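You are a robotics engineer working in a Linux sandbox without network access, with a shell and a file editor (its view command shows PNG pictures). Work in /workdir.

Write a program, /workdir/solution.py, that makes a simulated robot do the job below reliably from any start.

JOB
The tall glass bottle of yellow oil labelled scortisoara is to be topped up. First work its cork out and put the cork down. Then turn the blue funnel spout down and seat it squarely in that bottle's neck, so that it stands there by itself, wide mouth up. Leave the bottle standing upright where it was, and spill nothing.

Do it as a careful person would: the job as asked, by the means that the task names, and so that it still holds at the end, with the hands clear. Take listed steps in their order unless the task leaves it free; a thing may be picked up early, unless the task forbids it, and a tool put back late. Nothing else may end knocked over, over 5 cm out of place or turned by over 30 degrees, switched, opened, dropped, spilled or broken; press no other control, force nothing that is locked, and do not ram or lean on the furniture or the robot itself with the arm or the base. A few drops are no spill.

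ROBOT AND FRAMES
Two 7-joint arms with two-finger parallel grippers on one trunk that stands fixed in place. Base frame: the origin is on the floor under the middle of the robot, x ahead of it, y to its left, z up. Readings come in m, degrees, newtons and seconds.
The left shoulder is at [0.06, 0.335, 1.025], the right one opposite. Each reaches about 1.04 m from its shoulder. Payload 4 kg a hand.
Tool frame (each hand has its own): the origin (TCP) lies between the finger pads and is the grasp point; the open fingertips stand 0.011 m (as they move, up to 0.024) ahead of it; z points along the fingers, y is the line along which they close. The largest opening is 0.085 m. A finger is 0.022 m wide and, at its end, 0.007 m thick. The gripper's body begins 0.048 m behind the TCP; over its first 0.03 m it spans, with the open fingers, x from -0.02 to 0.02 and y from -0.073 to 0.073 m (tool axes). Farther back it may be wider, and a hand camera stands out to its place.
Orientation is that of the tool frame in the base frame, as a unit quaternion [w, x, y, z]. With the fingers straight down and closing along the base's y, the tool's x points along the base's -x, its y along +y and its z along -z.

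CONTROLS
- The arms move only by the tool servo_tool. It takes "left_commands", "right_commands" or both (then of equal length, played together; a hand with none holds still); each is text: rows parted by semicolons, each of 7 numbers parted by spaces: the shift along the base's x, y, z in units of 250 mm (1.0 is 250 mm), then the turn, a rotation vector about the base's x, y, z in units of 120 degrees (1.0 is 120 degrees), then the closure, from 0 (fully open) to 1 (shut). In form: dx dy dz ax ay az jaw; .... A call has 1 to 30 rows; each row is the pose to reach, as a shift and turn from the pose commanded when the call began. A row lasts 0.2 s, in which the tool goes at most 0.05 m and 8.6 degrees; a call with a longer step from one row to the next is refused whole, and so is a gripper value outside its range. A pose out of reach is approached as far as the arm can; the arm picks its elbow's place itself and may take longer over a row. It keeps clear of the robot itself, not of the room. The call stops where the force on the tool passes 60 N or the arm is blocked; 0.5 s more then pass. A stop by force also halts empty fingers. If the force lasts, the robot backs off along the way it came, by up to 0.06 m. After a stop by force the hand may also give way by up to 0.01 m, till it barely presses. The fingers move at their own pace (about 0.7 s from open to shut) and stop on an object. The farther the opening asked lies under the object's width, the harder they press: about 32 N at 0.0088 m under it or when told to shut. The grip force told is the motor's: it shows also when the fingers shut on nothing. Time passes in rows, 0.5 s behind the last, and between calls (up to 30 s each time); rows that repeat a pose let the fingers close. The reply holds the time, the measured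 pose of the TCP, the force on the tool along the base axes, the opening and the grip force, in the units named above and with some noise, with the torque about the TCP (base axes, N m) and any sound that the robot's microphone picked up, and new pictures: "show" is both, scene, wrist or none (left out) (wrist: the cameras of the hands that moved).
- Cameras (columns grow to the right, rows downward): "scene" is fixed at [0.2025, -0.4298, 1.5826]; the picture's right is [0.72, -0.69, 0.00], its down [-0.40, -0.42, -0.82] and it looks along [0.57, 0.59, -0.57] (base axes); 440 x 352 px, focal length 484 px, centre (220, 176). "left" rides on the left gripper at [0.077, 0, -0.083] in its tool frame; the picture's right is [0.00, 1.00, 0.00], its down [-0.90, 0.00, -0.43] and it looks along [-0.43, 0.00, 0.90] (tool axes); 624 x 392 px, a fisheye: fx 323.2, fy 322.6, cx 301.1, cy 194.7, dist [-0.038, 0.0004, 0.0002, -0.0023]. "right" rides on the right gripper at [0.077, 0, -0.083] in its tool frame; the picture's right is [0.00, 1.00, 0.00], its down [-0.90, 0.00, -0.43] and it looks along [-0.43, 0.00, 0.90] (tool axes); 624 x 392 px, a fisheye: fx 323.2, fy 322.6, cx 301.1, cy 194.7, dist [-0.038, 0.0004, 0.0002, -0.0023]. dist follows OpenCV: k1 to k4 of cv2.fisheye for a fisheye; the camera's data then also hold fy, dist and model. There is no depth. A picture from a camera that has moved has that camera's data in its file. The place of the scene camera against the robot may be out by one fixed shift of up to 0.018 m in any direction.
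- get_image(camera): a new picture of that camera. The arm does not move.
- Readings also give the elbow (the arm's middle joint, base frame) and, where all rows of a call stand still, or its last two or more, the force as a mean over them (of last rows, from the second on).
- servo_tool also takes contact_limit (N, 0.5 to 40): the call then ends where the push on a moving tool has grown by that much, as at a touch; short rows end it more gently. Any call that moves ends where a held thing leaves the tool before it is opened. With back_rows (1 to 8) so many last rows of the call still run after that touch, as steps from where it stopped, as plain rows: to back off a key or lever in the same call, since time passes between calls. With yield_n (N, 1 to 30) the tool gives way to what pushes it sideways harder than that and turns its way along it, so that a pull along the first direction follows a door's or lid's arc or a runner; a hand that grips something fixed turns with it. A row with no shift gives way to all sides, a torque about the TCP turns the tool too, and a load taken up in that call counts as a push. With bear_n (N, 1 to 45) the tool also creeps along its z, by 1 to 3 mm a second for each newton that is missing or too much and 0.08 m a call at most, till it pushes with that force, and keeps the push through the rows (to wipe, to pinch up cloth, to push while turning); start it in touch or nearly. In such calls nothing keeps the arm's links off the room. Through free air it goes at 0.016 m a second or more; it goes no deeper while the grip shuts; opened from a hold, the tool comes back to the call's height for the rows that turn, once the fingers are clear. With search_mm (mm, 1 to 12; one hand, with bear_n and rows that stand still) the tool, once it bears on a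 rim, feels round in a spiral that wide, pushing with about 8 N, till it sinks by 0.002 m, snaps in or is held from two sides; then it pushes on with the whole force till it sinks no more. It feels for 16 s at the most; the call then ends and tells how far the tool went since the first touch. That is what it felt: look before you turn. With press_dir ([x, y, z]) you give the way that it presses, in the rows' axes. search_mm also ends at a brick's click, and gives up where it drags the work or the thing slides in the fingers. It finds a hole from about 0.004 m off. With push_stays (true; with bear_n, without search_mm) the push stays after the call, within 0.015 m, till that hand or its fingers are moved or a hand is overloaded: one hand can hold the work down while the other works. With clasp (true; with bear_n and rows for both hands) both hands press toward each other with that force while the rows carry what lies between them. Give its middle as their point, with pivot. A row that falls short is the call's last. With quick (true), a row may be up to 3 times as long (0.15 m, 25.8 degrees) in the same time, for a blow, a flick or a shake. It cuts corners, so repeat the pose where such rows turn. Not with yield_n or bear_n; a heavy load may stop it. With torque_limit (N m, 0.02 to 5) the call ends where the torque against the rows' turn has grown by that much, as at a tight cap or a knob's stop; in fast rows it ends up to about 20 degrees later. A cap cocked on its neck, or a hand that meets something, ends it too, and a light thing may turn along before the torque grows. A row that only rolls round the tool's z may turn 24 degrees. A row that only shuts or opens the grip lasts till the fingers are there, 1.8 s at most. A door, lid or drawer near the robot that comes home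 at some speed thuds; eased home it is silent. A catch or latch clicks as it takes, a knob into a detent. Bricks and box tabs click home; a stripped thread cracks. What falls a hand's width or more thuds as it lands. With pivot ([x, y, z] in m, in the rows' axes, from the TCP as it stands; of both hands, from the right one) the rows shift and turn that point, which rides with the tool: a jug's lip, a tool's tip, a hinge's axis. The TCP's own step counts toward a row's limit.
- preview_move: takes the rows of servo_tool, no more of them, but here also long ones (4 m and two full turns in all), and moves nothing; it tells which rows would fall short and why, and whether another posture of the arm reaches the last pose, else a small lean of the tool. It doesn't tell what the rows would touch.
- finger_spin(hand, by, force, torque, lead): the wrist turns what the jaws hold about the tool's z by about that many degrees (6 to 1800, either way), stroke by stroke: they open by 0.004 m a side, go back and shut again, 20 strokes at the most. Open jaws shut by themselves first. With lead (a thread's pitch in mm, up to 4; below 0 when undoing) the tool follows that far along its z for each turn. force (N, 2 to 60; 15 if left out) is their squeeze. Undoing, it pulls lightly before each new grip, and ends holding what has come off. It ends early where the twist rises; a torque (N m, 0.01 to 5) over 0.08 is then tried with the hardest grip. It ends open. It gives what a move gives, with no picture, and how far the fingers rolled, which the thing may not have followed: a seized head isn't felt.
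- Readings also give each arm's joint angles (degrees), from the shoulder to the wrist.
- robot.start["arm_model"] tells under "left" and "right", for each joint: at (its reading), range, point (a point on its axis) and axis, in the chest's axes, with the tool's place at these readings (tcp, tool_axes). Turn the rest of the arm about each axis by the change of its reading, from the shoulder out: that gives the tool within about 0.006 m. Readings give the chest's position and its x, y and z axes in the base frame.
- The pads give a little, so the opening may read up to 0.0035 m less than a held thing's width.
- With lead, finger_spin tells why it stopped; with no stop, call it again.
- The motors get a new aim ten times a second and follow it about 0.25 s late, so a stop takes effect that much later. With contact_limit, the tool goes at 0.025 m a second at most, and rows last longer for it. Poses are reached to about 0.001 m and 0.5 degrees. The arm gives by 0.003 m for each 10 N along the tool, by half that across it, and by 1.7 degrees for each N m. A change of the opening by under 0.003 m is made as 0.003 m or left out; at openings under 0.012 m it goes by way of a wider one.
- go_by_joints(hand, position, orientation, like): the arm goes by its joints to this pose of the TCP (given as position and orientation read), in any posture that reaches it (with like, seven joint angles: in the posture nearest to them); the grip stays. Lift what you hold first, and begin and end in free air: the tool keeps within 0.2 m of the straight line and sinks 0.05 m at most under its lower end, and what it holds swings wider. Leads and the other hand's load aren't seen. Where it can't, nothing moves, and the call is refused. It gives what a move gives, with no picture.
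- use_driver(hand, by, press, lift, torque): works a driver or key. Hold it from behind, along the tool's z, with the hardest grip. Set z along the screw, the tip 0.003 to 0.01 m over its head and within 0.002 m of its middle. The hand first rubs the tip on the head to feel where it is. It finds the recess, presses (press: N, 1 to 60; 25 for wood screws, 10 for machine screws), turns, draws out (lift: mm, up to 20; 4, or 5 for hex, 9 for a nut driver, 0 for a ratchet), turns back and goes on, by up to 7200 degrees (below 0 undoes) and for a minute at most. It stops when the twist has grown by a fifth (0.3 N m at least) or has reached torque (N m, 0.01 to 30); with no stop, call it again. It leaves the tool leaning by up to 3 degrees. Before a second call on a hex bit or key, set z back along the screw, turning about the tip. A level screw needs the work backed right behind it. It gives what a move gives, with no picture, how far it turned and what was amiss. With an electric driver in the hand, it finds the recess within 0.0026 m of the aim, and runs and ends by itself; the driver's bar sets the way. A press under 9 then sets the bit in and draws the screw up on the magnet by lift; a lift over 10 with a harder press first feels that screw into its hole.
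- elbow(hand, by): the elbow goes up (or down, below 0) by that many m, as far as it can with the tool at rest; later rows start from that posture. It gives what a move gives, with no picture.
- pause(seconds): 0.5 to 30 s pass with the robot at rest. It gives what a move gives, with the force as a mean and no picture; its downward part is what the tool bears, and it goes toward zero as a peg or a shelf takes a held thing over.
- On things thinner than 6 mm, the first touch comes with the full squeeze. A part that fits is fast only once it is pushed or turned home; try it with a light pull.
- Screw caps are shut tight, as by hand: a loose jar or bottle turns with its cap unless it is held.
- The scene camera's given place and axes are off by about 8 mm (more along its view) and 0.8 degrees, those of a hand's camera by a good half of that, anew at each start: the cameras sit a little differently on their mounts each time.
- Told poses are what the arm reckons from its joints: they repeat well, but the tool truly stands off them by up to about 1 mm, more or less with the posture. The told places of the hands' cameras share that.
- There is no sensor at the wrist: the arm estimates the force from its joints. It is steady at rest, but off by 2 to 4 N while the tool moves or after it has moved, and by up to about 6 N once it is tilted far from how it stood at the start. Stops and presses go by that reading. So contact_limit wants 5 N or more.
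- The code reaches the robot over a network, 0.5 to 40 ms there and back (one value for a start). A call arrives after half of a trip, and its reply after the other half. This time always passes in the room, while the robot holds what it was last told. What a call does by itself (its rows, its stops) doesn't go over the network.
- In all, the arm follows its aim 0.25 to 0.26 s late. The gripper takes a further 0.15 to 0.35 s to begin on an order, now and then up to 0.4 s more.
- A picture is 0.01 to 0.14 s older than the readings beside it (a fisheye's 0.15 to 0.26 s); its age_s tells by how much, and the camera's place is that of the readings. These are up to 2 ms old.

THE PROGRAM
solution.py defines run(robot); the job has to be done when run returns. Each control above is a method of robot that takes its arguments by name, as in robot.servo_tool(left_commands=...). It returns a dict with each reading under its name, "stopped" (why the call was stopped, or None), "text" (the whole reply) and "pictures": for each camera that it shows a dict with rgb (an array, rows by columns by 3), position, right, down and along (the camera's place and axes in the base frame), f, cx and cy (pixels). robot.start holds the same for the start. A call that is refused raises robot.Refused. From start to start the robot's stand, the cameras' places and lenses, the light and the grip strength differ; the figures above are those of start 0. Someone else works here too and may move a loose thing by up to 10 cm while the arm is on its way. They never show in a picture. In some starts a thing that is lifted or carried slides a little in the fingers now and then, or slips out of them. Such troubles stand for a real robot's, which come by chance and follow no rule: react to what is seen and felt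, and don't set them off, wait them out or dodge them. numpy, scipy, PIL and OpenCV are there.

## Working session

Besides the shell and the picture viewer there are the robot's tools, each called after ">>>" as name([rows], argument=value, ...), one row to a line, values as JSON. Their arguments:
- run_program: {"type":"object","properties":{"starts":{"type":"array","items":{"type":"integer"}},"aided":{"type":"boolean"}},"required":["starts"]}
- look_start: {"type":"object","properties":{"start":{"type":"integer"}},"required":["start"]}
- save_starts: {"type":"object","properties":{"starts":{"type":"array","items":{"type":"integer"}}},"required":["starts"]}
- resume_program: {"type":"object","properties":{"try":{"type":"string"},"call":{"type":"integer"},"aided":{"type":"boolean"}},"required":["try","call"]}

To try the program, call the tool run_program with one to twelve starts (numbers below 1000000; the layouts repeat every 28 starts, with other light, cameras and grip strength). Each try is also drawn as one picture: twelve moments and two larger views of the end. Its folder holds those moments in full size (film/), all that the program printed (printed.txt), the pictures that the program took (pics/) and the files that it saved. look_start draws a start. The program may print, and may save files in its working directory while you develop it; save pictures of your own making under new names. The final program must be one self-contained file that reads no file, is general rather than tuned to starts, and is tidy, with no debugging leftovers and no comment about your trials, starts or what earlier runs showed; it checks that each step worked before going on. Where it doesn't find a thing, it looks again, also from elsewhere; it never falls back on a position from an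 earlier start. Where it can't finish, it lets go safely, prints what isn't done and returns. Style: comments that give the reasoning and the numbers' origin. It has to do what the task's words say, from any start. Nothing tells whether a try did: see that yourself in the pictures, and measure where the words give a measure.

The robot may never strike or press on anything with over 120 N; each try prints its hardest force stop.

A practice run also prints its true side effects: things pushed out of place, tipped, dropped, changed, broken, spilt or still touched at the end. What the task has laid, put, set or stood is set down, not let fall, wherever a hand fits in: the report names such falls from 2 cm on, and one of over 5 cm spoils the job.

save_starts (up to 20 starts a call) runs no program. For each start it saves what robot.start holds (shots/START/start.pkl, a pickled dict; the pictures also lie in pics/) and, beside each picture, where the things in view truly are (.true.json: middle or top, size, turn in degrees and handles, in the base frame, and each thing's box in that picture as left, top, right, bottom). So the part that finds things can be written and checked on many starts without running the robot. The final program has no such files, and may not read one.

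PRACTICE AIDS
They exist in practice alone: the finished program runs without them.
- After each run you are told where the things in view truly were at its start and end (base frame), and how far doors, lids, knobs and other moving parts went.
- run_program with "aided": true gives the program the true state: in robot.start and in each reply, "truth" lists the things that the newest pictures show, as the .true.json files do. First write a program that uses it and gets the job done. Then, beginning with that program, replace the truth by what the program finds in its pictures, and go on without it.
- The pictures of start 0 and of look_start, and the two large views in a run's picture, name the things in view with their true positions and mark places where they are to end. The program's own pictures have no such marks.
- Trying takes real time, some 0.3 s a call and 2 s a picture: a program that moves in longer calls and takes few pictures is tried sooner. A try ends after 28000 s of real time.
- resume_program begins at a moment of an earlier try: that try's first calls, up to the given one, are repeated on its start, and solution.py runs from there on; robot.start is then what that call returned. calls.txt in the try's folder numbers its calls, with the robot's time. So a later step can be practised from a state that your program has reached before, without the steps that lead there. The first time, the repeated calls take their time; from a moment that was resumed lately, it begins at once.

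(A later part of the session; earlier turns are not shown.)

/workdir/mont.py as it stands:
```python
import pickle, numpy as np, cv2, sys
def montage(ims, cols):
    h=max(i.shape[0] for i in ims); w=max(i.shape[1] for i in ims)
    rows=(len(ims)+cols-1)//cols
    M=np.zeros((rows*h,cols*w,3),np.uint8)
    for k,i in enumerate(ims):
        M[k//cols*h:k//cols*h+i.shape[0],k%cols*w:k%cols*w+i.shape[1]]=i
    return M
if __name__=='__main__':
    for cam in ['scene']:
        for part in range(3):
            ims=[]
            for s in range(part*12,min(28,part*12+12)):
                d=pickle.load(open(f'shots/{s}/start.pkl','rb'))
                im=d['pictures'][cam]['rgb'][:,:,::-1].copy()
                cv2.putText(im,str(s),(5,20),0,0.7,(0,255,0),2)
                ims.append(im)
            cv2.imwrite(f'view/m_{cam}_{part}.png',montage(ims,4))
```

```bash
cd /workdir && ls && ls src && cat src/a_head.py && cat src/b_vision.py
```

```text
cs.py
geo.py
hist.py
ik.py
lg.py
lib0.py
mont.py
moved.py
pics
pv.py
pv2.py
rect.py
runs
shots
solution.py
src
start0
tv.py
view
a_head.py
b_vision.py
"""Uncork the scortisoara oil bottle and seat the blue funnel in its neck.

The left hand steadies the bottle while the right hand works the cork out and stands it on the
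table. The left hand then takes the funnel by its spout, rolls it over and, guided by both hand
cameras, lowers it into the neck. Lengths are in m and angles in degrees, in the base frame.
"""
import cv2
import numpy as np
from scipy import ndimage
from scipy.optimize import least_squares, minimize
from scipy.spatial.transform import Rotation

UP = np.array([0.0, 0.0, 1.0])

# The work place. The table's height only starts the searches; the fits measure heights anew.
TABLE_Z = 0.75

# Sizes of the things, measured in pictures. Heights count from the table.
BOTTLE_SIDE = 0.046                 # the body is square
LIP_HEIGHT, LIP_RADIUS = 0.211, 0.015
LABEL_HEIGHT, LABEL_HALF = 0.062, (0.0205, 0.013)
CORK_TOP, CORK_LENGTH = 0.2275, 0.029
FUNNEL_LENGTH, FUNNEL_RADIUS, SPOUT_LENGTH = 0.125, 0.0575, 0.052

# Round things as convex parts, each a list of (distance along the axis, radius).
CORK = [[(0.0, 0.0108), (CORK_LENGTH, 0.009)]]                      # from its top
SPOUT = [(0.0, 0.0055), (SPOUT_LENGTH, 0.0078)]                     # from its tip
FUNNEL = [SPOUT, [(SPOUT_LENGTH, 0.0078), (0.119, 0.056), (0.122, FUNNEL_RADIUS),
                  (FUNNEL_LENGTH, FUNNEL_RADIUS)]]


class Failure(Exception):
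    """A step could not be done, also on trying again."""


def unit(v):
    return v / np.linalg.norm(v, axis=-1, keepdims=True)


def flat(v):
    return np.asarray(v) * [1.0, 1.0, 0.0]


def at_height(point, z):
    return flat(point) + UP * z


def heading(yaw):
    return np.array([np.cos(np.radians(yaw)), np.sin(np.radians(yaw)), 0.0])


def yaw_of(v):
    return np.degrees(np.arctan2(v[1], v[0]))


def angle_between(a, b):
    return np.degrees(np.arccos(np.clip(unit(a) @ unit(b), -1, 1)))


def apart(a, b):
    """Distance between two points, seen from above."""
    return np.linalg.norm(flat(a - b))


def across(axis):
    """Two unit vectors square to the axis and to each other."""
    first = unit(np.cross(axis, np.eye(3)[np.argmin(np.abs(axis))]))
    return first, np.cross(axis, first)


def ramp(x, low, high):
    return np.clip((x - low) / (high - low), 0, 1)


# ---------------------------------------------------------------------------------------------
# Seeing
# ---------------------------------------------------------------------------------------------

class View:
    """A hand camera's fisheye picture, with its geometry and a 0..1 map for each colour."""

    def __init__(self, picture, mount_error=(0.0, 0.0, 0.0)):
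        self.axes = np.array([picture["right"], picture["down"], picture["along"]], float)
        self.position = np.asarray(picture["position"], float) + np.dot(mount_error, self.axes)
        self.focal = np.array([picture["f"], picture["fy"]])
        self.centre = np.array([picture["cx"], picture["cy"]])
        self.lens = np.r_[picture["dist"][::-1], 1.0]
        rgb = cv2.GaussianBlur(picture["rgb"].astype(np.float32) / 255, (0, 0), 0.7)
        self.shade = np.log(rgb.mean(axis=2) + 0.04)    # logarithmic: edges ignore the exposure
        hue, sat, value = cv2.split(cv2.cvtColor(rgb, cv2.COLOR_RGB2HSV))
        hue = (hue + 120) % 360 - 120                   # red in the middle of the scale
        value = value / np.percentile(value, 90)        # relative to the white table
        # Hue / saturation in this room's warm light: cork 14-23 / 0.75-0.95, label 21-28 / 0.85,
        # oil 42-52 / 0.8-0.95, table 10-30 / under 0.2 (0.35 in shadow). The green oils have
        # nearly the yellow one's hue, but only 0.7 of its brightness.
        self.cork = ramp(hue, 4, 9) * ramp(hue, 33, 28) * ramp(sat, 0.45, 0.70)
        self.label = (ramp(hue, 10, 16) * ramp(hue, 37, 31) * ramp(sat, 0.55, 0.72)
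                      * ramp(value, 0.45, 0.65))
        self.oil = (ramp(hue, 32, 38) * ramp(hue, 66, 58) * ramp(sat, 0.45, 0.68)
                    * ramp(value, 0.55, 0.85))
        self.table = (sat < 0.42) & (value > 0.5) & (hue > -15) & (hue < 70)
        # In light or shadow the funnel has 1.4 times as much blue as green; the table has 0.9,
        # the gripper under 1.0. Pink pots have that too, but far more red than blue.
        red, green, blue = cv2.split(rgb + 0.02)
        self.blue = ramp(blue / green, 0.98, 1.22) * ramp(red / blue, 1.35, 1.15)

    def project(self, points):
        local = (points - self.position) @ self.axes.T
        off_axis = np.hypot(local[..., 0], local[..., 1]) + 1e-12
        theta = np.arctan2(off_axis, local[..., 2])
        scale = theta * np.polyval(self.lens, np.minimum(theta, 1.3) ** 2) / off_axis
        return self.centre + self.focal * local[..., :2] * scale[..., None]

    def rays(self, pixels):
        plane = (pixels - self.centre) / self.focal
        bent = np.linalg.norm(plane, axis=-1, keepdims=True) + 1e-12
        theta = bent
        for _ in range(6):
            theta = bent / np.polyval(self.lens, theta ** 2)
        return np.concatenate([plane / bent * np.sin(theta), np.cos(theta)], -1) @ self.axes

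    def sample(self, image, points, outside=0.0):
        """The image's values where the points appear."""
        return pick(image, self.project(points), outside)

    def frame(self, point):
        """Level unit vectors at a point: toward the camera, and to the camera's right."""
        toward = unit(flat(self.position - point))
        return toward, np.cross(UP, toward)

    def outline(self, image):
        """Rays through the places where a colour map passes one half, to part of a pixel."""
        level = image - 0.5
        pixels = []
        for a, b, step in ((level[:, :-1], level[:, 1:], (1, 0)), (level[:-1], level[1:], (0, 1))):
            row, column = np.nonzero((a > 0) != (b > 0))
            part = a[row, column] / (a[row, column] - b[row, column])
            pixels.append(np.c_[column, row] + part[:, None] * step)
        return self.rays(np.vstack(pixels))


def pick(image, pixels, outside=0.0):
    return ndimage.map_coordinates(image, [pixels[..., 1], pixels[..., 0]], np.float32,
                                   order=1, cval=outside)


def mount_error(shots):
    """How far a hand camera sits from its told place, in its own axes.

    The open finger pads are the reference: 22 x 37.5 mm, ending 11 mm ahead of the TCP, with a
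    dark inner face and a light upper side. Matching their edges also takes up the camera's small
    turn where it matters, near the fingers. Each shot is (view, TCP, tool axes, opening).
    """
    def edges(view, tcp, tool, opening):
        points, lighter = [], []
        for side in (-1, 1):
            y = side * opening / 2
            for start, end, light, count in (
                    ((-0.008, y, 0.011), (0.008, y, 0.011), (0, 0, 1), 8),              # pad's end
                    ((-0.011, y, -0.02), (-0.011, y, 0.007), (-1, 0, 0), 10),           # underside
                    ((0.011, y + side * 0.0009, -0.022), (0.011, y + side * 0.0009, 0.007),
                     (0, side, 0), 10),                                                 # upper side
                    ((0.011, y + side * 0.002, -0.0265), (0.011, y + side * 0.006, -0.0265),
                     (0, 0, 1), 6)):                                                    # its root
                line = tcp + np.linspace(start, end, count) @ tool.T
                along = unit(view.project(line[-1]) - view.project(line[0]))
                normal = np.array([-along[1], along[0]])
                towards = view.project(line[0] + 0.001 * tool @ light) - view.project(line[0])
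                points.append(line)
                lighter.append(np.tile(normal * np.sign(normal @ towards), (count, 1)))
        return np.vstack(points), np.vstack(lighter)

    models = [(shot[0], *edges(*shot)) for shot in shots]

    def contrast(errors, gap):
        total = 0.0
        for view, points, lighter in models:
            pixels = view.project(points - (errors @ view.axes)[..., None, :])
            step = pick(view.shade, pixels + gap * lighter) - pick(view.shade, pixels - gap * lighter)
            total = total + np.tanh(step / 0.6).mean(axis=-1)
        return total / len(models)

    # Mounts are off by some 4 mm, and up to four times that along the view.
    grid = np.mgrid[-14:14.1:1.4, -14:14.1:1.4, -30:30.1:3].reshape(3, -1).T / 1000
    best = grid[np.argmax(contrast(grid, 3.0))]
    for gap in (2.0, 1.0):
        best = minimize(lambda e: -contrast(e, gap), best, method="Nelder-Mead", options={
            "initial_simplex": best + np.vstack([np.zeros(3), np.eye(3) * 0.001]),
            "xatol": 2e-5, "fatol": 1e-4}).x
    return best, contrast(best, 2.0)


class Body:
    """A round thing's pose: the point where its shape begins, and the way its axis runs."""

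    def __init__(self, shape, origin, axis):
        self.shape, self.origin, self.axis = shape, np.asarray(origin, float), unit(axis)

    def at(self, distance):
        return self.origin + np.multiply.outer(distance, self.axis)

    def rings(self, part):
        turn = np.linspace(0, 2 * np.pi, 36, endpoint=False)[:, None]
        first, second = across(self.axis)
        circle = np.cos(turn) * first + np.sin(turn) * second
        return np.vstack([self.at(distance) + radius * circle for distance, radius in part])

    def gap(self, view, rays):
        """How far each ray passes outside the silhouette (below 0: inside), in m."""
        sight = self.at(self.shape[-1][-1][0] / 2) - view.position
        reach = np.linalg.norm(sight)
        screen = np.array(across(sight / reach)).T

        def on_screen(directions):
            return directions @ screen / np.maximum(directions @ sight / reach ** 2, 1e-6)[:, None]

        spots, gaps = on_screen(rays), []
        for part in self.shape:
            points = on_screen(self.rings(part) - view.position)
            hull = points[cv2.convexHull(np.float32(points), returnPoints=False)[:, 0]]
            normals = unit((np.roll(hull, -1, axis=0) - hull) @ [[0, -1], [1, 0]])
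            gaps.append((spots @ normals.T - (hull * normals).sum(axis=1)).max(axis=1))
        return np.min(gaps, axis=0)

    def distance_along(self, view, rays):
        """Where along the axis each ray passes it."""
        square = self.axis - rays * (rays @ self.axis)[:, None]
        return square @ (view.position - self.origin) / np.maximum(square @ self.axis, 1e-6)


def fit_body(guess, view, rays, slack, tilts=False):
    """Move a body till its silhouette follows the outline rays; also gives the length matched.

    The band in which outline points count narrows round by round, which sheds the edges of
    whatever hides the body or touches it in the picture.
    """
    body = guess
    sight = guess.origin - view.position
    pixel = np.linalg.norm(sight) / view.focal[0]
    shifts = np.array([*across(unit(sight)), unit(sight)])
    lean = unit(np.cross(guess.axis, sight))
    leans = np.array([lean, np.cross(guess.axis, lean)]) * tilts
    # One picture tells little of the distance, or of a lean toward the camera: these are held.
    stiffness = np.array([0.02, 0.02, 0.4, 0.002, 0.02])

    def moved(p):
        return Body(guess.shape, guess.origin + p[:3] @ shifts, guess.axis + p[3:] @ leans)

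    found = np.zeros(5)
    for band in np.geomspace(slack, 2 * pixel, 4):
        near = rays[np.abs(body.gap(view, rays)) < band]
        near = near[::len(near) // 400 + 1]

        def misfit(p):
            gaps = moved(p).gap(view, near) / (band / 3)
            return np.r_[np.sign(gaps) * np.sqrt(np.log1p(gaps ** 2)), stiffness * p / (band / 3)]

        found = least_squares(misfit, found, x_scale=[1, 1, 1, 10, 10], max_nfev=20).x
        body = moved(found)
    # A slanting outline crosses about 1.27 rows and columns for each pixel of its length.
    return body, (np.abs(body.gap(view, rays)) < 1.5 * pixel).sum() * pixel / 1.27


def meet(sightings, height, height_doubt=0.001):
    """The point nearest to all sight lines, each a (view, point seen), at about that height."""
    rows, values = [UP / height_doubt], [height / height_doubt]
    for view, point in sightings:
        sight = point - view.position
        # What is left of a camera's error grows by half a degree beyond its fingers.
        doubt = 0.0007 + 0.008 * abs(np.linalg.norm(sight) - 0.12)
        for normal in across(unit(sight)):
            rows.append(normal / doubt)
            values.append(normal @ point / doubt)
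    return np.linalg.lstsq(np.array(rows), np.array(values), rcond=None)[0]


def table_grid(step):
    """The part of the table that the hands can reach."""
    x, y = np.mgrid[0.68:1.14:step, -0.5:0.5:step]
    return np.stack([x, y, np.full_like(x, TABLE_Z)], axis=-1)


def bottle_likeness(views, feet, corked):
    """0..1 for each foot point: yellow oil with the wide orange label across it, under a cork.

    The other bottles have green or red oil, or a narrow, pale label.
    """
    oil, label, cork = [], [], []
    for view in views:
        toward, right = view.frame(feet)

        def seen(image, front, spots):
            return np.mean([view.sample(image, feet + front * toward + side * right + UP * height)
                            for side, height in spots], axis=0)

        face = BOTTLE_SIDE / 2
        oil.append(seen(view.oil, face, [(s, h) for s in (-0.015, 0, 0.015) for h in (0.09, 0.115)]))
        band = seen(view.label, face, [(s, LABEL_HEIGHT + h) for s in (-0.014, -0.005, 0.005, 0.014)
                                       for h in (-0.008, 0.008)])
        border = [seen(view.oil, face, [(s, LABEL_HEIGHT + h) for s in (-0.01, 0, 0.01)])
                  for h in (-0.019, 0.019)]
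        label.append(band * np.sqrt(border[0] * border[1]))
        cork.append(seen(view.cork, 0, [(s, CORK_TOP - h) for s in (-0.006, 0.006)
                                        for h in (0.002, 0.012)]))
    likeness = np.max(label, axis=0) * np.mean(oil, axis=0)
    return likeness * np.min(cork, axis=0) if corked else likeness


def find_bottle(views, corked):
    """The foot of the scortisoara bottle, to some 5 mm, or None."""
    feet = table_grid(0.005).reshape(-1, 3)
    likeness = bottle_likeness(views, feet, corked)
    best = np.argmax(likeness)
    if likeness[best] < 0.25:
        return None
    peak = (likeness > 0.7 * likeness[best]) & (np.linalg.norm(feet - feet[best], axis=1) < 0.03)
    return np.average(feet[peak], axis=0, weights=likeness[peak])


def cork_in_neck(views, foot):
    """The bottle's foot to about a millimetre, from its cork; None if no cork shows there."""
    sightings = []
    for view in views:
        cork, rays = Body(CORK, at_height(foot, TABLE_Z + CORK_TOP), -UP), view.outline(view.cork)
        for slack in (0.009, 0.004):
            # The glass bends the view of the cork's lower part, so only the top 9 mm are used.
            upper = rays[cork.distance_along(view, rays) < 0.009]
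            cork, matched = fit_body(cork, view, upper, slack)
        if matched > 0.025:                             # of some 40 mm
            sightings.append((view, cork.origin))
    return at_height(meet(sightings, TABLE_Z + CORK_TOP), TABLE_Z) if sightings else None


def label_yaw(views, foot):
    """The direction in which the labelled face looks, from where the label shows."""
    wide, high = LABEL_HALF
    sides = np.arange(-wide - 0.006, wide + 0.006, 0.001)
    weights = np.where(np.abs(sides) < wide, 1.0, -1.0)
    yaws, scores = np.arange(0, 360, 1.0), []
    for yaw in yaws:
        out = heading(yaw)
        middle = foot + out * BOTTLE_SIDE / 2 + UP * LABEL_HEIGHT
        lines = (middle + sides[:, None] * np.cross(UP, out)
                 + np.array([-0.6, 0.6])[:, None, None] * high * UP)
        scores.append(sum(max(0.0, view.frame(middle)[0] @ out - 0.3) / 0.7
                          * ((2 * view.sample(view.label, lines) - 1) * weights).mean() ** 3
                          for view in views))
    return yaws[np.argmax(scores)]


def find_lip(view, guess, slack):
    """A point on the sight line to the middle of the open neck's lip, and how plain it is.

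    Light is trapped in the thick glass bead, so that from any side it shows two dark ears, a
    lip's width apart, against the lighter room. Both must be there.
    """
    step = 0.0002
    sight = unit(guess - view.position)
    right = view.frame(guess)[1]
    sideways = np.arange(-slack - 0.02, slack + 0.02, step)
    upward = np.arange(-slack - 0.003, slack + 0.003, step)
    points = (guess - UP * 0.003 + sideways[None, :, None] * right
              + upward[:, None, None] * np.cross(right, sight))
    shade = ndimage.uniform_filter1d(view.sample(view.shade, points, -3.0), 15, axis=0)
    # Rise in brightness to the right, across about a pixel.
    blur = max(0.0004, np.linalg.norm(guess - view.position) / view.focal[0] * 0.7) / step
    rise = ndimage.gaussian_filter1d(shade, blur, axis=1, order=1) * blur * 2.5
    best = (0.0, guess)
    for radius in np.round(LIP_RADIUS * np.linspace(0.92, 1.08, 13) / step).astype(int):
        both = np.sqrt(np.maximum(-np.roll(rise, radius, axis=1), 0)
                       * np.maximum(np.roll(rise, -radius, axis=1), 0))
        both[:, np.abs(sideways) > slack] = 0
        place = np.unravel_index(np.argmax(both), both.shape)
        if both[place] > best[0]:
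            best = (both[place], points[place] + UP * 0.003)
    return best[1], best[0]


def find_standing_funnel(views):
    """The middle of the funnel's mouth if it stands on it, else None."""
    feet = table_grid(0.006).reshape(-1, 3)
    inside = ((0, 0.11), (0, 0.09), (0, 0.06), (-0.02, 0.035), (0.02, 0.035), (-0.04, 0.01),
              (0.04, 0.01), (0, 0.02))
    beside = ((-0.02, 0.1), (0.02, 0.1), (-0.068, 0.02), (0.068, 0.02))
    likeness = 0.0
    for view in views:
        right = view.frame(feet)[1]
        inner, outer = (np.mean([view.sample(view.blue, feet + side * right + UP * height)
                                 for side, height in spots], axis=0) for spots in (inside, beside))
        likeness = likeness + (inner - outer) / len(views)
    best = np.argmax(likeness)
    if likeness[best] < 0.45:
        return None
    guess = Body(FUNNEL, feet[best] + UP * FUNNEL_LENGTH, -UP)
    middle, sightings = 0.08, []
    for view in views:
        funnel, matched = fit_body(guess, view, view.outline(view.blue), 0.012)
        if matched > 0.12:                              # of some 350 mm
            sightings.append((view, funnel.at(middle)))
    if not sightings:
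        return None
    return at_height(meet(sightings, TABLE_Z + FUNNEL_LENGTH - middle), TABLE_Z)


def spout_over_neck(views, funnel, lip):
    """The held funnel and the lip, both measured in the same two pictures, or None.

    What is left of the cameras' errors shifts both alike, and so drops out of the aim.
    """
    tips, lips, planes = [], [], []
    for view in views:
        rays = view.outline(view.blue)
        # The hand's own camera sees only the spout beyond its fingers; the other sees the cone too.
        if np.linalg.norm(view.position - funnel.origin) < 0.13:
            rays = rays[funnel.distance_along(view, rays) < 0.035]
        seen, matched = fit_body(funnel, view, rays, 0.012, tilts=True)
        middle, plain = find_lip(view, lip, 0.008)
        if matched < 0.025 or plain < 0.15:
            return None
        tips.append((view, seen.origin))
        lips.append((view, middle))
        planes.append(np.cross(seen.origin - view.position, seen.axis))
    axis = np.cross(*planes)
    return (Body(FUNNEL, meet(tips, funnel.origin[2], 1.0), axis * np.sign(axis[2])),
            meet(lips, lip[2], 1.0))
```

```bash
cd /workdir && cat solution.py && cat tv.py
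```

```text
import numpy as np, pickle
from scipy.spatial.transform import Rotation as Rot
def ori(yaw,pitch,roll=0):
    return Rot.from_euler('ZY',[yaw,pitch],degrees=True).as_matrix()@np.array([[0,0,1],[0,-1,0],[1,0,0.]])@Rot.from_euler('z',roll,degrees=True).as_matrix()
def q2R(q): return Rot.from_quat([q[1],q[2],q[3],q[0]]).as_matrix()
def R2q(R):
    q=Rot.from_matrix(R).as_quat(); return [float(q[3]),float(q[0]),float(q[1]),float(q[2])]
class B:
    def __init__(s,robot):
        s.r=robot; s.last=dict(robot.start); s.jaw={'left':0,'right':0}; s.n=0; s.cmd={h:s.pose(h) for h in s.jaw}; s.pics=[]
        s.truth={}; s.note(robot.start,'start')
    def pose(s,h): return np.array(s.last[h+'_position']),q2R(s.last[h+'_orientation'])
    def note(s,o,tag):
        s.last.update(o)
        for t in o.get('truth',[]) or []:
            if 'centre' not in t: continue
            old=s.truth.get(t['name'])
            same=[u for u in o['truth'] if u['name']==t['name']]
            if old is None: t=max(same,key=lambda u:u['centre'][1])
            else: t=min(same,key=lambda u:np.linalg.norm(np.array(u['centre'])-old['centre']))
            if old is None or np.linalg.norm(np.array(t['centre'])-old['centre'])<.125 or t['name']=='funnel' or t['centre'][1]>old['centre'][1]: s.truth[t['name']]=t
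        s.n+=1
        f=open('log.txt','a')
        print('##',s.n-1,tag,'\n   ',o['text'].replace('\n',' | '),file=f)
        if o.get('truth'): print('    TRUTH',[(t['name'],t['centre'],t.get('size'),t.get('yaw'),t.get('tilt')) for t in s.truth.values() if t['name'] in ('cork','funnel','oil bottle')],file=f)
        f.close()
        for c,p in (o.get('pictures') or {}).items(): s.pics.append(dict(p,cam=c,tag=tag,truth=o.get('truth'),read={k:v for k,v in s.last.items() if k.startswith(('left_','right_'))}))
        return o
    def save(s): pickle.dump(s.pics,open('pics.pkl','wb'))
    def joints(s,h,p,R,like):
        o=s.note(s.r.go_by_joints(hand=h,position=[float(x) for x in p],orientation=R2q(R),like=like),'joints '+h); s.cmd[h]=(np.array(p),R); return o
    def move(s,h,p=None,R=None,jaw=None,step=0.04,turn=8,hold=0,show='none',tag='',**kw):
        p0,R0=s.cmd[h]; p=p0 if p is None else np.array(p); R=R0 if R is None else R
        if jaw is not None: s.jaw[h]=jaw
        rv=Rot.from_matrix(R@R0.T).as_rotvec(degrees=True)
        n=int(max(1,np.ceil(np.linalg.norm(p-p0)/step),np.ceil(np.linalg.norm(rv)/turn)))
        fr=[(i+1)/n for i in range(n)]+[1]*hold
        rows=';'.join(' '.join('%.5f'%v for v in [*((p-p0)*f/.25),*(rv*f/120),s.jaw[h]]) for f in fr)
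        o=s.note(s.r.servo_tool(**{h+'_commands':rows},show=show,**kw),'move %s %s %s'%(h,tag,p.round(4)))
        s.cmd[h]=s.pose(h) if o['stopped'] else (p,R)
        return o
    def look(s,c,tag=''): return s.note(s.r.get_image(camera=c),'look '+c+' '+tag)
Z=np.array([0,0,1.])
def run(robot):
    b=B(robot)
    try: go(b)
    finally: b.save()
def go(b):
    T=lambda n: np.array(b.truth[n]['centre'])
    def axis():
        F=T('funnel'); a=np.radians(b.truth['funnel']['yaw']); F[:2]-=.01*np.array([np.cos(a),np.sin(a)]); return F
    b.joints('left',[.6,.22,1.06],ori(-20,10),[20,37,1,132,-4,-69,0])
    b.joints('right',[.6,-.22,1.06],ori(25,10),[20,37,1,132,-4,-69,0])
    b.look('left');b.look('right')
    for k in range(3):
        B0=T('oil bottle'); yaw=b.truth['oil bottle']['yaw']; yaw=(yaw+35+45)%90-45-35
        R=ori(yaw,0); b.move('left',[*(B0-R[:,2]*.10)[:2],.95],R,show='wrist')
        if np.linalg.norm(B0-T('oil bottle'))>.004: continue
        b.move('left',[*(B0-R[:,2]*.10)[:2],.86],R)
        if np.linalg.norm(B0-T('oil bottle'))>.004: continue
        b.move('left',[*(B0-R[:,2]*.05)[:2],.86],R)
        if np.linalg.norm(B0-T('oil bottle'))<.004: break
    RL=R
    b.move('left',[*B0[:2],.86],R,step=.02)
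    b.move('left',jaw=1,hold=3)
    B0=T('oil bottle')
    C=np.array([*B0[:2],.98]); R=ori(15,28)
    b.move('right',C-R[:,2]*.07,R,jaw=.45,show='wrist')
    b.move('right',C-R[:,2]*.004,R,step=.015)
    b.move('right',jaw=1,hold=3)
    p=b.cmd['right'][0].copy()
    b.move('right',p+Z*.02,step=.002,tag='pull')
    b.move('right',p+Z*.03-[.07,.02,0])
    D=np.array([.78,B0[1]-.05,.83])
    b.move('right',[*D[:2],.95]); b.move('right',D)
    b.move('right',[*D[:2],.778],step=.005,contact_limit=5,show='wrist')
    b.move('right',jaw=.5,hold=2)
    b.move('right',b.cmd['right'][0]-R[:,2]*.05+Z*.02)
    b.move('right',[.74,B0[1]-.12,1.0],ori(35,10),jaw=0,show='wrist')
    b.move('left',jaw=0,hold=2)
    b.move('left',[*(B0-RL[:,2]*.10)[:2],.86],step=.02)
    b.move('left',[*(B0-RL[:,2]*.10)[:2],.96])
    for k in range(3):
        F=axis(); F0=T('funnel')
        R=ori(-25,0)
        b.move('left',[*(F-R[:,2]*.10)[:2],.96],R)
        b.move('left',[*(F-R[:,2]*.09)[:2],.87],R,show='wrist')
        if np.linalg.norm(F0-T('funnel'))>.004: continue
        b.move('left',[*(F-R[:,2]*.06)[:2],.837],R,jaw=.4)
        if np.linalg.norm(F0-T('funnel'))<.004: break
    b.move('left',[*(F-R[:,2]*.005)[:2],.837],R,step=.015)
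    b.move('left',jaw=1,hold=3)
    b.move('left',b.cmd['left'][0]+Z*.07,step=.02)
    s=-1 if b.last['left_joint angles'][6]>0 else 1
    b.move('left',R=ori(-25,0,90*s))
    b.move('left',R=ori(-25,0,180*s))
    R=b.cmd['left'][1]
    b.move('left',b.cmd['left'][0]*[1,1,0]+Z*1.015)
    if b.last['left_width']<.008: print('LOST'); b.look('right'); return
    B0=T('oil bottle')
    b.move('left',[*(B0-R[:,2]*.005)[:2],1.012],step=.02,hold=2)
    b.move('right',[B0[0]-.09,B0[1]-.10,1.0],ori(47,0))
    for d in [(0,0),(.002,0),(-.002,0),(0,.002),(0,-.002)]:
        if b.last['left_width']<.008: print('LOST'); b.look('right'); return
        p=b.cmd['left'][0]+(T('oil bottle')-axis())*[1,1,0]+[*d,0]; p[2]=1.006
        b.move('left',p,R,hold=2,show='wrist'); b.look('right')
        o=b.move('left',p-Z*.032,step=.004,contact_limit=5)
        if o['left_position'][2]<.985: break
        b.move('left',p,R,step=.01)
    else: print('NOT IN'); return
    for j in (.76,.68,.6,.5,.3):
        b.move('left',jaw=j,hold=1)
    b.move('left',b.cmd['left'][0]-R[:,2]*.1,step=.015,show='wrist')
    b.look('right'); print(b.truth['funnel'])
import glob,pickle,time,sys
exec(open('src/a_head.py').read()+open('src/b_vision.py').read())
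np.set_printoptions(precision=1,suppress=True,linewidth=220,sign=' ',floatmode='fixed')
def q2R(q): return Rotation.from_quat([q[1],q[2],q[3],q[0]]).as_matrix()
def shot(p):
    h=p['cam'];r=p['read']; return View(p),np.array(r[h+'_position']),q2R(r[h+'_orientation']),r[h+'_width']
def th(p,name):
    c=[t for t in p['truth'] if t['name']==name]
    return max(c,key=lambda t:t['centre'][1]) if c else None
def runs(g): return sorted(glob.glob(g),key=lambda s:(s.split('_')[0],int(s.split('start')[1])))
if __name__=='__main__':
  for r in runs('runs/011*'):
    P=pickle.load(open(r+'/pics.pkl','rb'))
    t=time.time()
    E={'left':mount_error([shot(P[3])])[0],'right':mount_error([shot(P[4])])[0]}; V=[View(p,E[p['cam']]) if p['cam']!='scene' else None for p in P]
    B=np.array(th(P[4],'oil bottle')['centre']); F=np.array(th(P[4],'funnel')['centre'])+[0,.01,0]
    feet=table_grid(.005).reshape(-1,3); lk=bottle_likeness(V[3:5],feet,True); far=np.linalg.norm(flat(feet-B),axis=1)>.05
    lk2=bottle_likeness(V[4:5],feet,False)
    d=lambda a,b: 'None' if a is None else (a-b)[:2]*1e3
    foot=find_bottle(V[3:5],True); f2=cork_in_neck(V[3:5],foot)
    B2=np.array(th(P[6],'cork')['centre'])
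    k=2 if 'start11' in r else 0
    tf=th(P[10+k],'funnel'); tip=np.array(tf['centre'])-.01*heading(tf['yaw'])-UP*.0625; lip=at_height(th(P[11+k],'oil bottle')['centre'],.961)
    fu,li=spout_over_neck(V[10+k:12+k],Body(FUNNEL,tip+[.003,-.003,.002],UP),lip+[-.003,.002,0])
    print(r[9:].ljust(7),E['left']*1e3,E['right']*1e3,'lk %.2f %.2f %.2f %.2f'%(lk.max(),lk[far].max(),lk2.max(),lk2[far].max()),d(f2,B),'L',d(cork_in_neck([V[5]],foot),B),'near',d(cork_in_neck([V[6]],foot),B2),label_yaw(V[3:5],f2),'fun',d(find_standing_funnel(V[3:5]),F),d(find_standing_funnel([V[9]]),F),
       'tip',(fu.origin-tip)*1e3,fu.axis[:2]*57,'lip',(li-lip)*1e3,['%.2f'%find_lip(v,lip,.008)[1] for v in V[10+k:12+k]])
```

View /workdir/runs/011_start0/film.png

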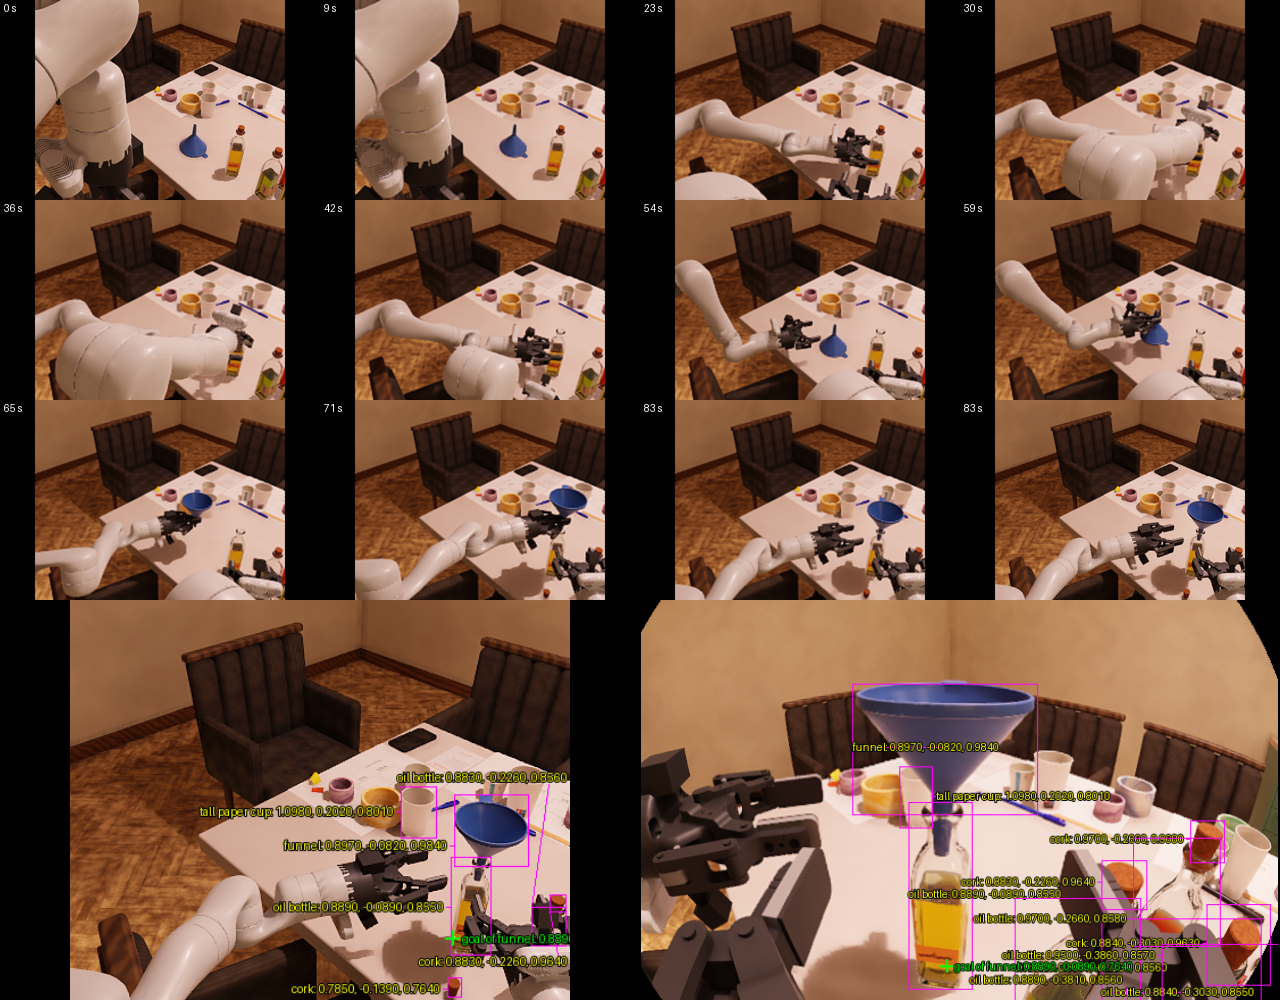

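```bash
cd /workdir && cat pv.py pv2.py lg.py && cat runs/011_start0/calls.txt | cut -c1-140 && grep -A1 '^## 3[5-8] ' runs/011_start0/log.txt | cut -c1-1500
```

```text
import sys,pickle,cv2,numpy as np
from mont import montage
# usage: pv.py run [indices] 
P=pickle.load(open(sys.argv[1]+'/pics.pkl','rb'))
idx=[int(i) for i in sys.argv[2].split(',')] if len(sys.argv)>2 else range(len(P))
ims=[]
for i in idx:
    im=P[i]['rgb'][:,:,::-1].copy(); cv2.putText(im,f"{i} {P[i]['cam']} {P[i]['tag'][:40]}",(5,16),0,0.5,(0,255,0),1); ims.append(im)
cv2.imwrite('view/v.png',montage(ims,3 if len(ims)>4 else 2))
import sys,pickle,cv2,numpy as np,glob
from mont import montage
# pv2.py runglob idx scale cols
ims=[]
for r in sorted(glob.glob(sys.argv[1]),key=lambda s:int(s.split('start')[1])):
    P=pickle.load(open(r+'/pics.pkl','rb'))
    for i in sys.argv[2].split(','):
        im=P[int(i)]['rgb'][:,:,::-1].copy(); cv2.putText(im,r.split('_')[1],(5,20),0,0.7,(0,255,0),2)
        ims.append(cv2.resize(im,None,fx=float(sys.argv[3]),fy=float(sys.argv[3]),interpolation=cv2.INTER_AREA))
cv2.imwrite('view/v.png',montage(ims,int(sys.argv[4])))
import sys,re
keys=sys.argv[2].split(',') if len(sys.argv)>2 else ['position','force','width']
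a=int(sys.argv[3]) if len(sys.argv)>3 else 0
n=-1
for l in open(sys.argv[1]+'/log.txt'):
    l=l.rstrip()
    if l.startswith('##'): n=int(l.split()[1])
    if n<a: continue
    if ' | ' in l:
        parts=[p.strip() for p in l.split(' | ')]
        out=[p.replace('left_','L').replace('right_','R') for p in parts if (not p.startswith(('left_','right_','chest')) and 'joints allow' not in p) or any(p.split(':')[0].endswith('_'+k) and not (k=='force' and 'grip' in p) for k in keys)]
        print('   ',' '.join(out))
    else: print(re.sub(r'\[0\.\d+, 0\.\d+, 0\.\d+\], (?=-?\d+\.\d, )','',l) if 'TRUTH' in l else l)
1 8.7 s go_by_joints
2 17.7 s go_by_joints
3 17.7 s get_image
4 17.8 s get_image
5 20.1 s servo_tool
6 21.4 s servo_tool
7 22.3 s servo_tool
8 23.4 s servo_tool
9 25.3 s servo_tool
10 28.0 s servo_tool
11 30.2 s servo_tool
12 32.2 s servo_tool
13 34.7 s servo_tool
14 36.4 s servo_tool
15 38.0 s servo_tool
16 39.3 s servo_tool
17 42.5 s servo_tool
18 44.0 s servo_tool
19 44.9 s servo_tool
20 46.7 s servo_tool
21 48.4 s servo_tool
22 50.1 s servo_tool
23 51.4 s servo_tool
24 52.9 s servo_tool
25 54.0 s servo_tool
26 54.9 s servo_tool
27 56.2 s servo_tool
28 58.1 s servo_tool
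29 59.5 s servo_tool
30 62.5 s servo_tool
31 65.4 s servo_tool
32 66.5 s servo_tool
33 69.5 s servo_tool
34 71.1 s servo_tool
35 72.2 s servo_tool
36 72.3 s get_image
37 74.6 s servo_tool
38 76.0 s servo_tool
39 77.3 s servo_tool
40 78.6 s servo_tool
41 80.0 s servo_tool
42 81.3 s servo_tool
43 83.3 s servo_tool
44 83.4 s get_image
## 35 move left  [ 0.8841 -0.0875  1.006 ] 
    t: 72.2 | left_position: [0.8842, -0.0868, 1.0067] | left_orientation: [0.69, 0.153, 0.691, -0.153] | left_force: [1.4, 0.2, -1.0] | left_mean force: [1.06, -0.04, -0.86] | left_ft_torque: [-0.29, -0.57, 0.03] | left_width: 0.0185 | left_grip_force: 31.8 | left_joint angles: [54.9, 79.4, 68.9, 68.9, -2.7, -37.3, 115.4] | left_elbow: [0.3059, -0.0039, 1.096] | right_position: [0.7977, -0.1888, 0.9997] | right_orientation: [-0.28, 0.65, 0.283, 0.647] | right_force: [-4.1, -3.2, -3.6] | right_mean force: [-4.03, -3.17, -3.66] | right_ft_torque: [0.04, -0.03, -0.57] | right_width: 0.0848 | right_grip_force: 0.0 | right_joint angles: [-9.1, 56.5, 0.3, 87.9, 61.6, -71.1, -30.8] | right_elbow: [0.4051, -0.391, 1.257] | left joints allow a turn about the tool's z of: [170.0, -360.0] | chest position: [0.0, 0.0003, 1.025] | chest axes: [[1.0, 0.0, 0.0], [0.0, 1.0, 0.0], [0.0, 0.0, 1.0]]
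--
## 36 look right  
    taken
--
## 37 move left  [ 0.8841 -0.0875  0.974 ] 
    t: 74.6 | left_position: [0.8843, -0.0873, 0.9743] | left_orientation: [0.69, 0.152, 0.691, -0.153] | left_force: [0.4, -0.2, 0.7] | left_ft_torque: [-0.3, -0.24, -0.09] | left_width: 0.0185 | left_grip_force: 31.7 | left_joint angles: [54.9, 83.1, 69.3, 68.4, -7.1, -38.2, 116.7] | left_elbow: [0.3079, -0.007, 1.069] | right_position: [0.7977, -0.1888, 0.9997] | right_orientation: [-0.28, 0.65, 0.283, 0.647] | right_force: [-4.0, -3.2, -3.7] | right_ft_torque: [0.04, -0.03, -0.57] | right_width: 0.0848 | right_grip_force: 0.1 | right_joint angles: [-9.1, 56.5, 0.3, 87.9, 61.6, -71.1, -30.8] | right_elbow: [0.4051, -0.391, 1.257] | left joints allow a turn about the tool's z of: [180.0, -360.0] | chest position: [0.0, 0.0003, 1.025] | chest axes: [[1.0, 0.0, 0.0], [0.0, 1.0, 0.0], [0.0, 0.0, 1.0]]
--
## 38 move left  [ 0.8841 -0.0875  0.974 ] 
    t: 76.0 | left_position: [0.8843, -0.0873, 0.9744] | left_orientation: [0.69, 0.153, 0.691, -0.154] | left_force: [0.6, -0.6, -0.4] | left_mean force: [0.49, -0.51, -0.02] | left_ft_torque: [-0.38, -0.42, -0.06] | left_width: 0.0213 | left_grip_force: 0.3 | left_joint angles: [54.9, 83.1, 69.3, 68.4, -7.0, -38.2, 116.7] | left_elbow: [0.3079, -0.0071, 1.0701] | right_position: [0.7977, -0.1887, 0.9997] | right_orientation: [-0.28, 0.65, 0.283, 0.647] | right_force: [-4.0, -3.2, -3.7] | right_mean force: [-4.02, -3.17, -3.68] | right_ft_torque: [0.04, -0.03, -0.56] | right_width: 0.0848 | right_grip_force: 0.2 | right_joint angles: [-9.1, 56.5, 0.3, 87.9, 61.6, -71.1, -30.8] | right_elbow: [0.4051, -0.391, 1.257] | left joints allow a turn about the tool's z of: [180.0, -360.0] | chest position: [0.0, 0.0003, 1.025] | chest axes: [[1.0, 0.0, 0.0],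 [0.0, 1.0, 0.0], [0.0, 0.0, 1.0]]
```

```bash
cd /workdir && python3 pv.py runs/011_start1 3,4,5,6,7,8,9,10,11
```

```text
Traceback (most recent call last):
  File "/workdir/pv.py", line 4, in <module>
    P=pickle.load(open(sys.argv[1]+'/pics.pkl','rb'))
                  ~~~~^^^^^^^^^^^^^^^^^^^^^^^^^^^^^^
FileNotFoundError: [Errno 2] No such file or directory: 'runs/011_start1/pics.pkl'
```

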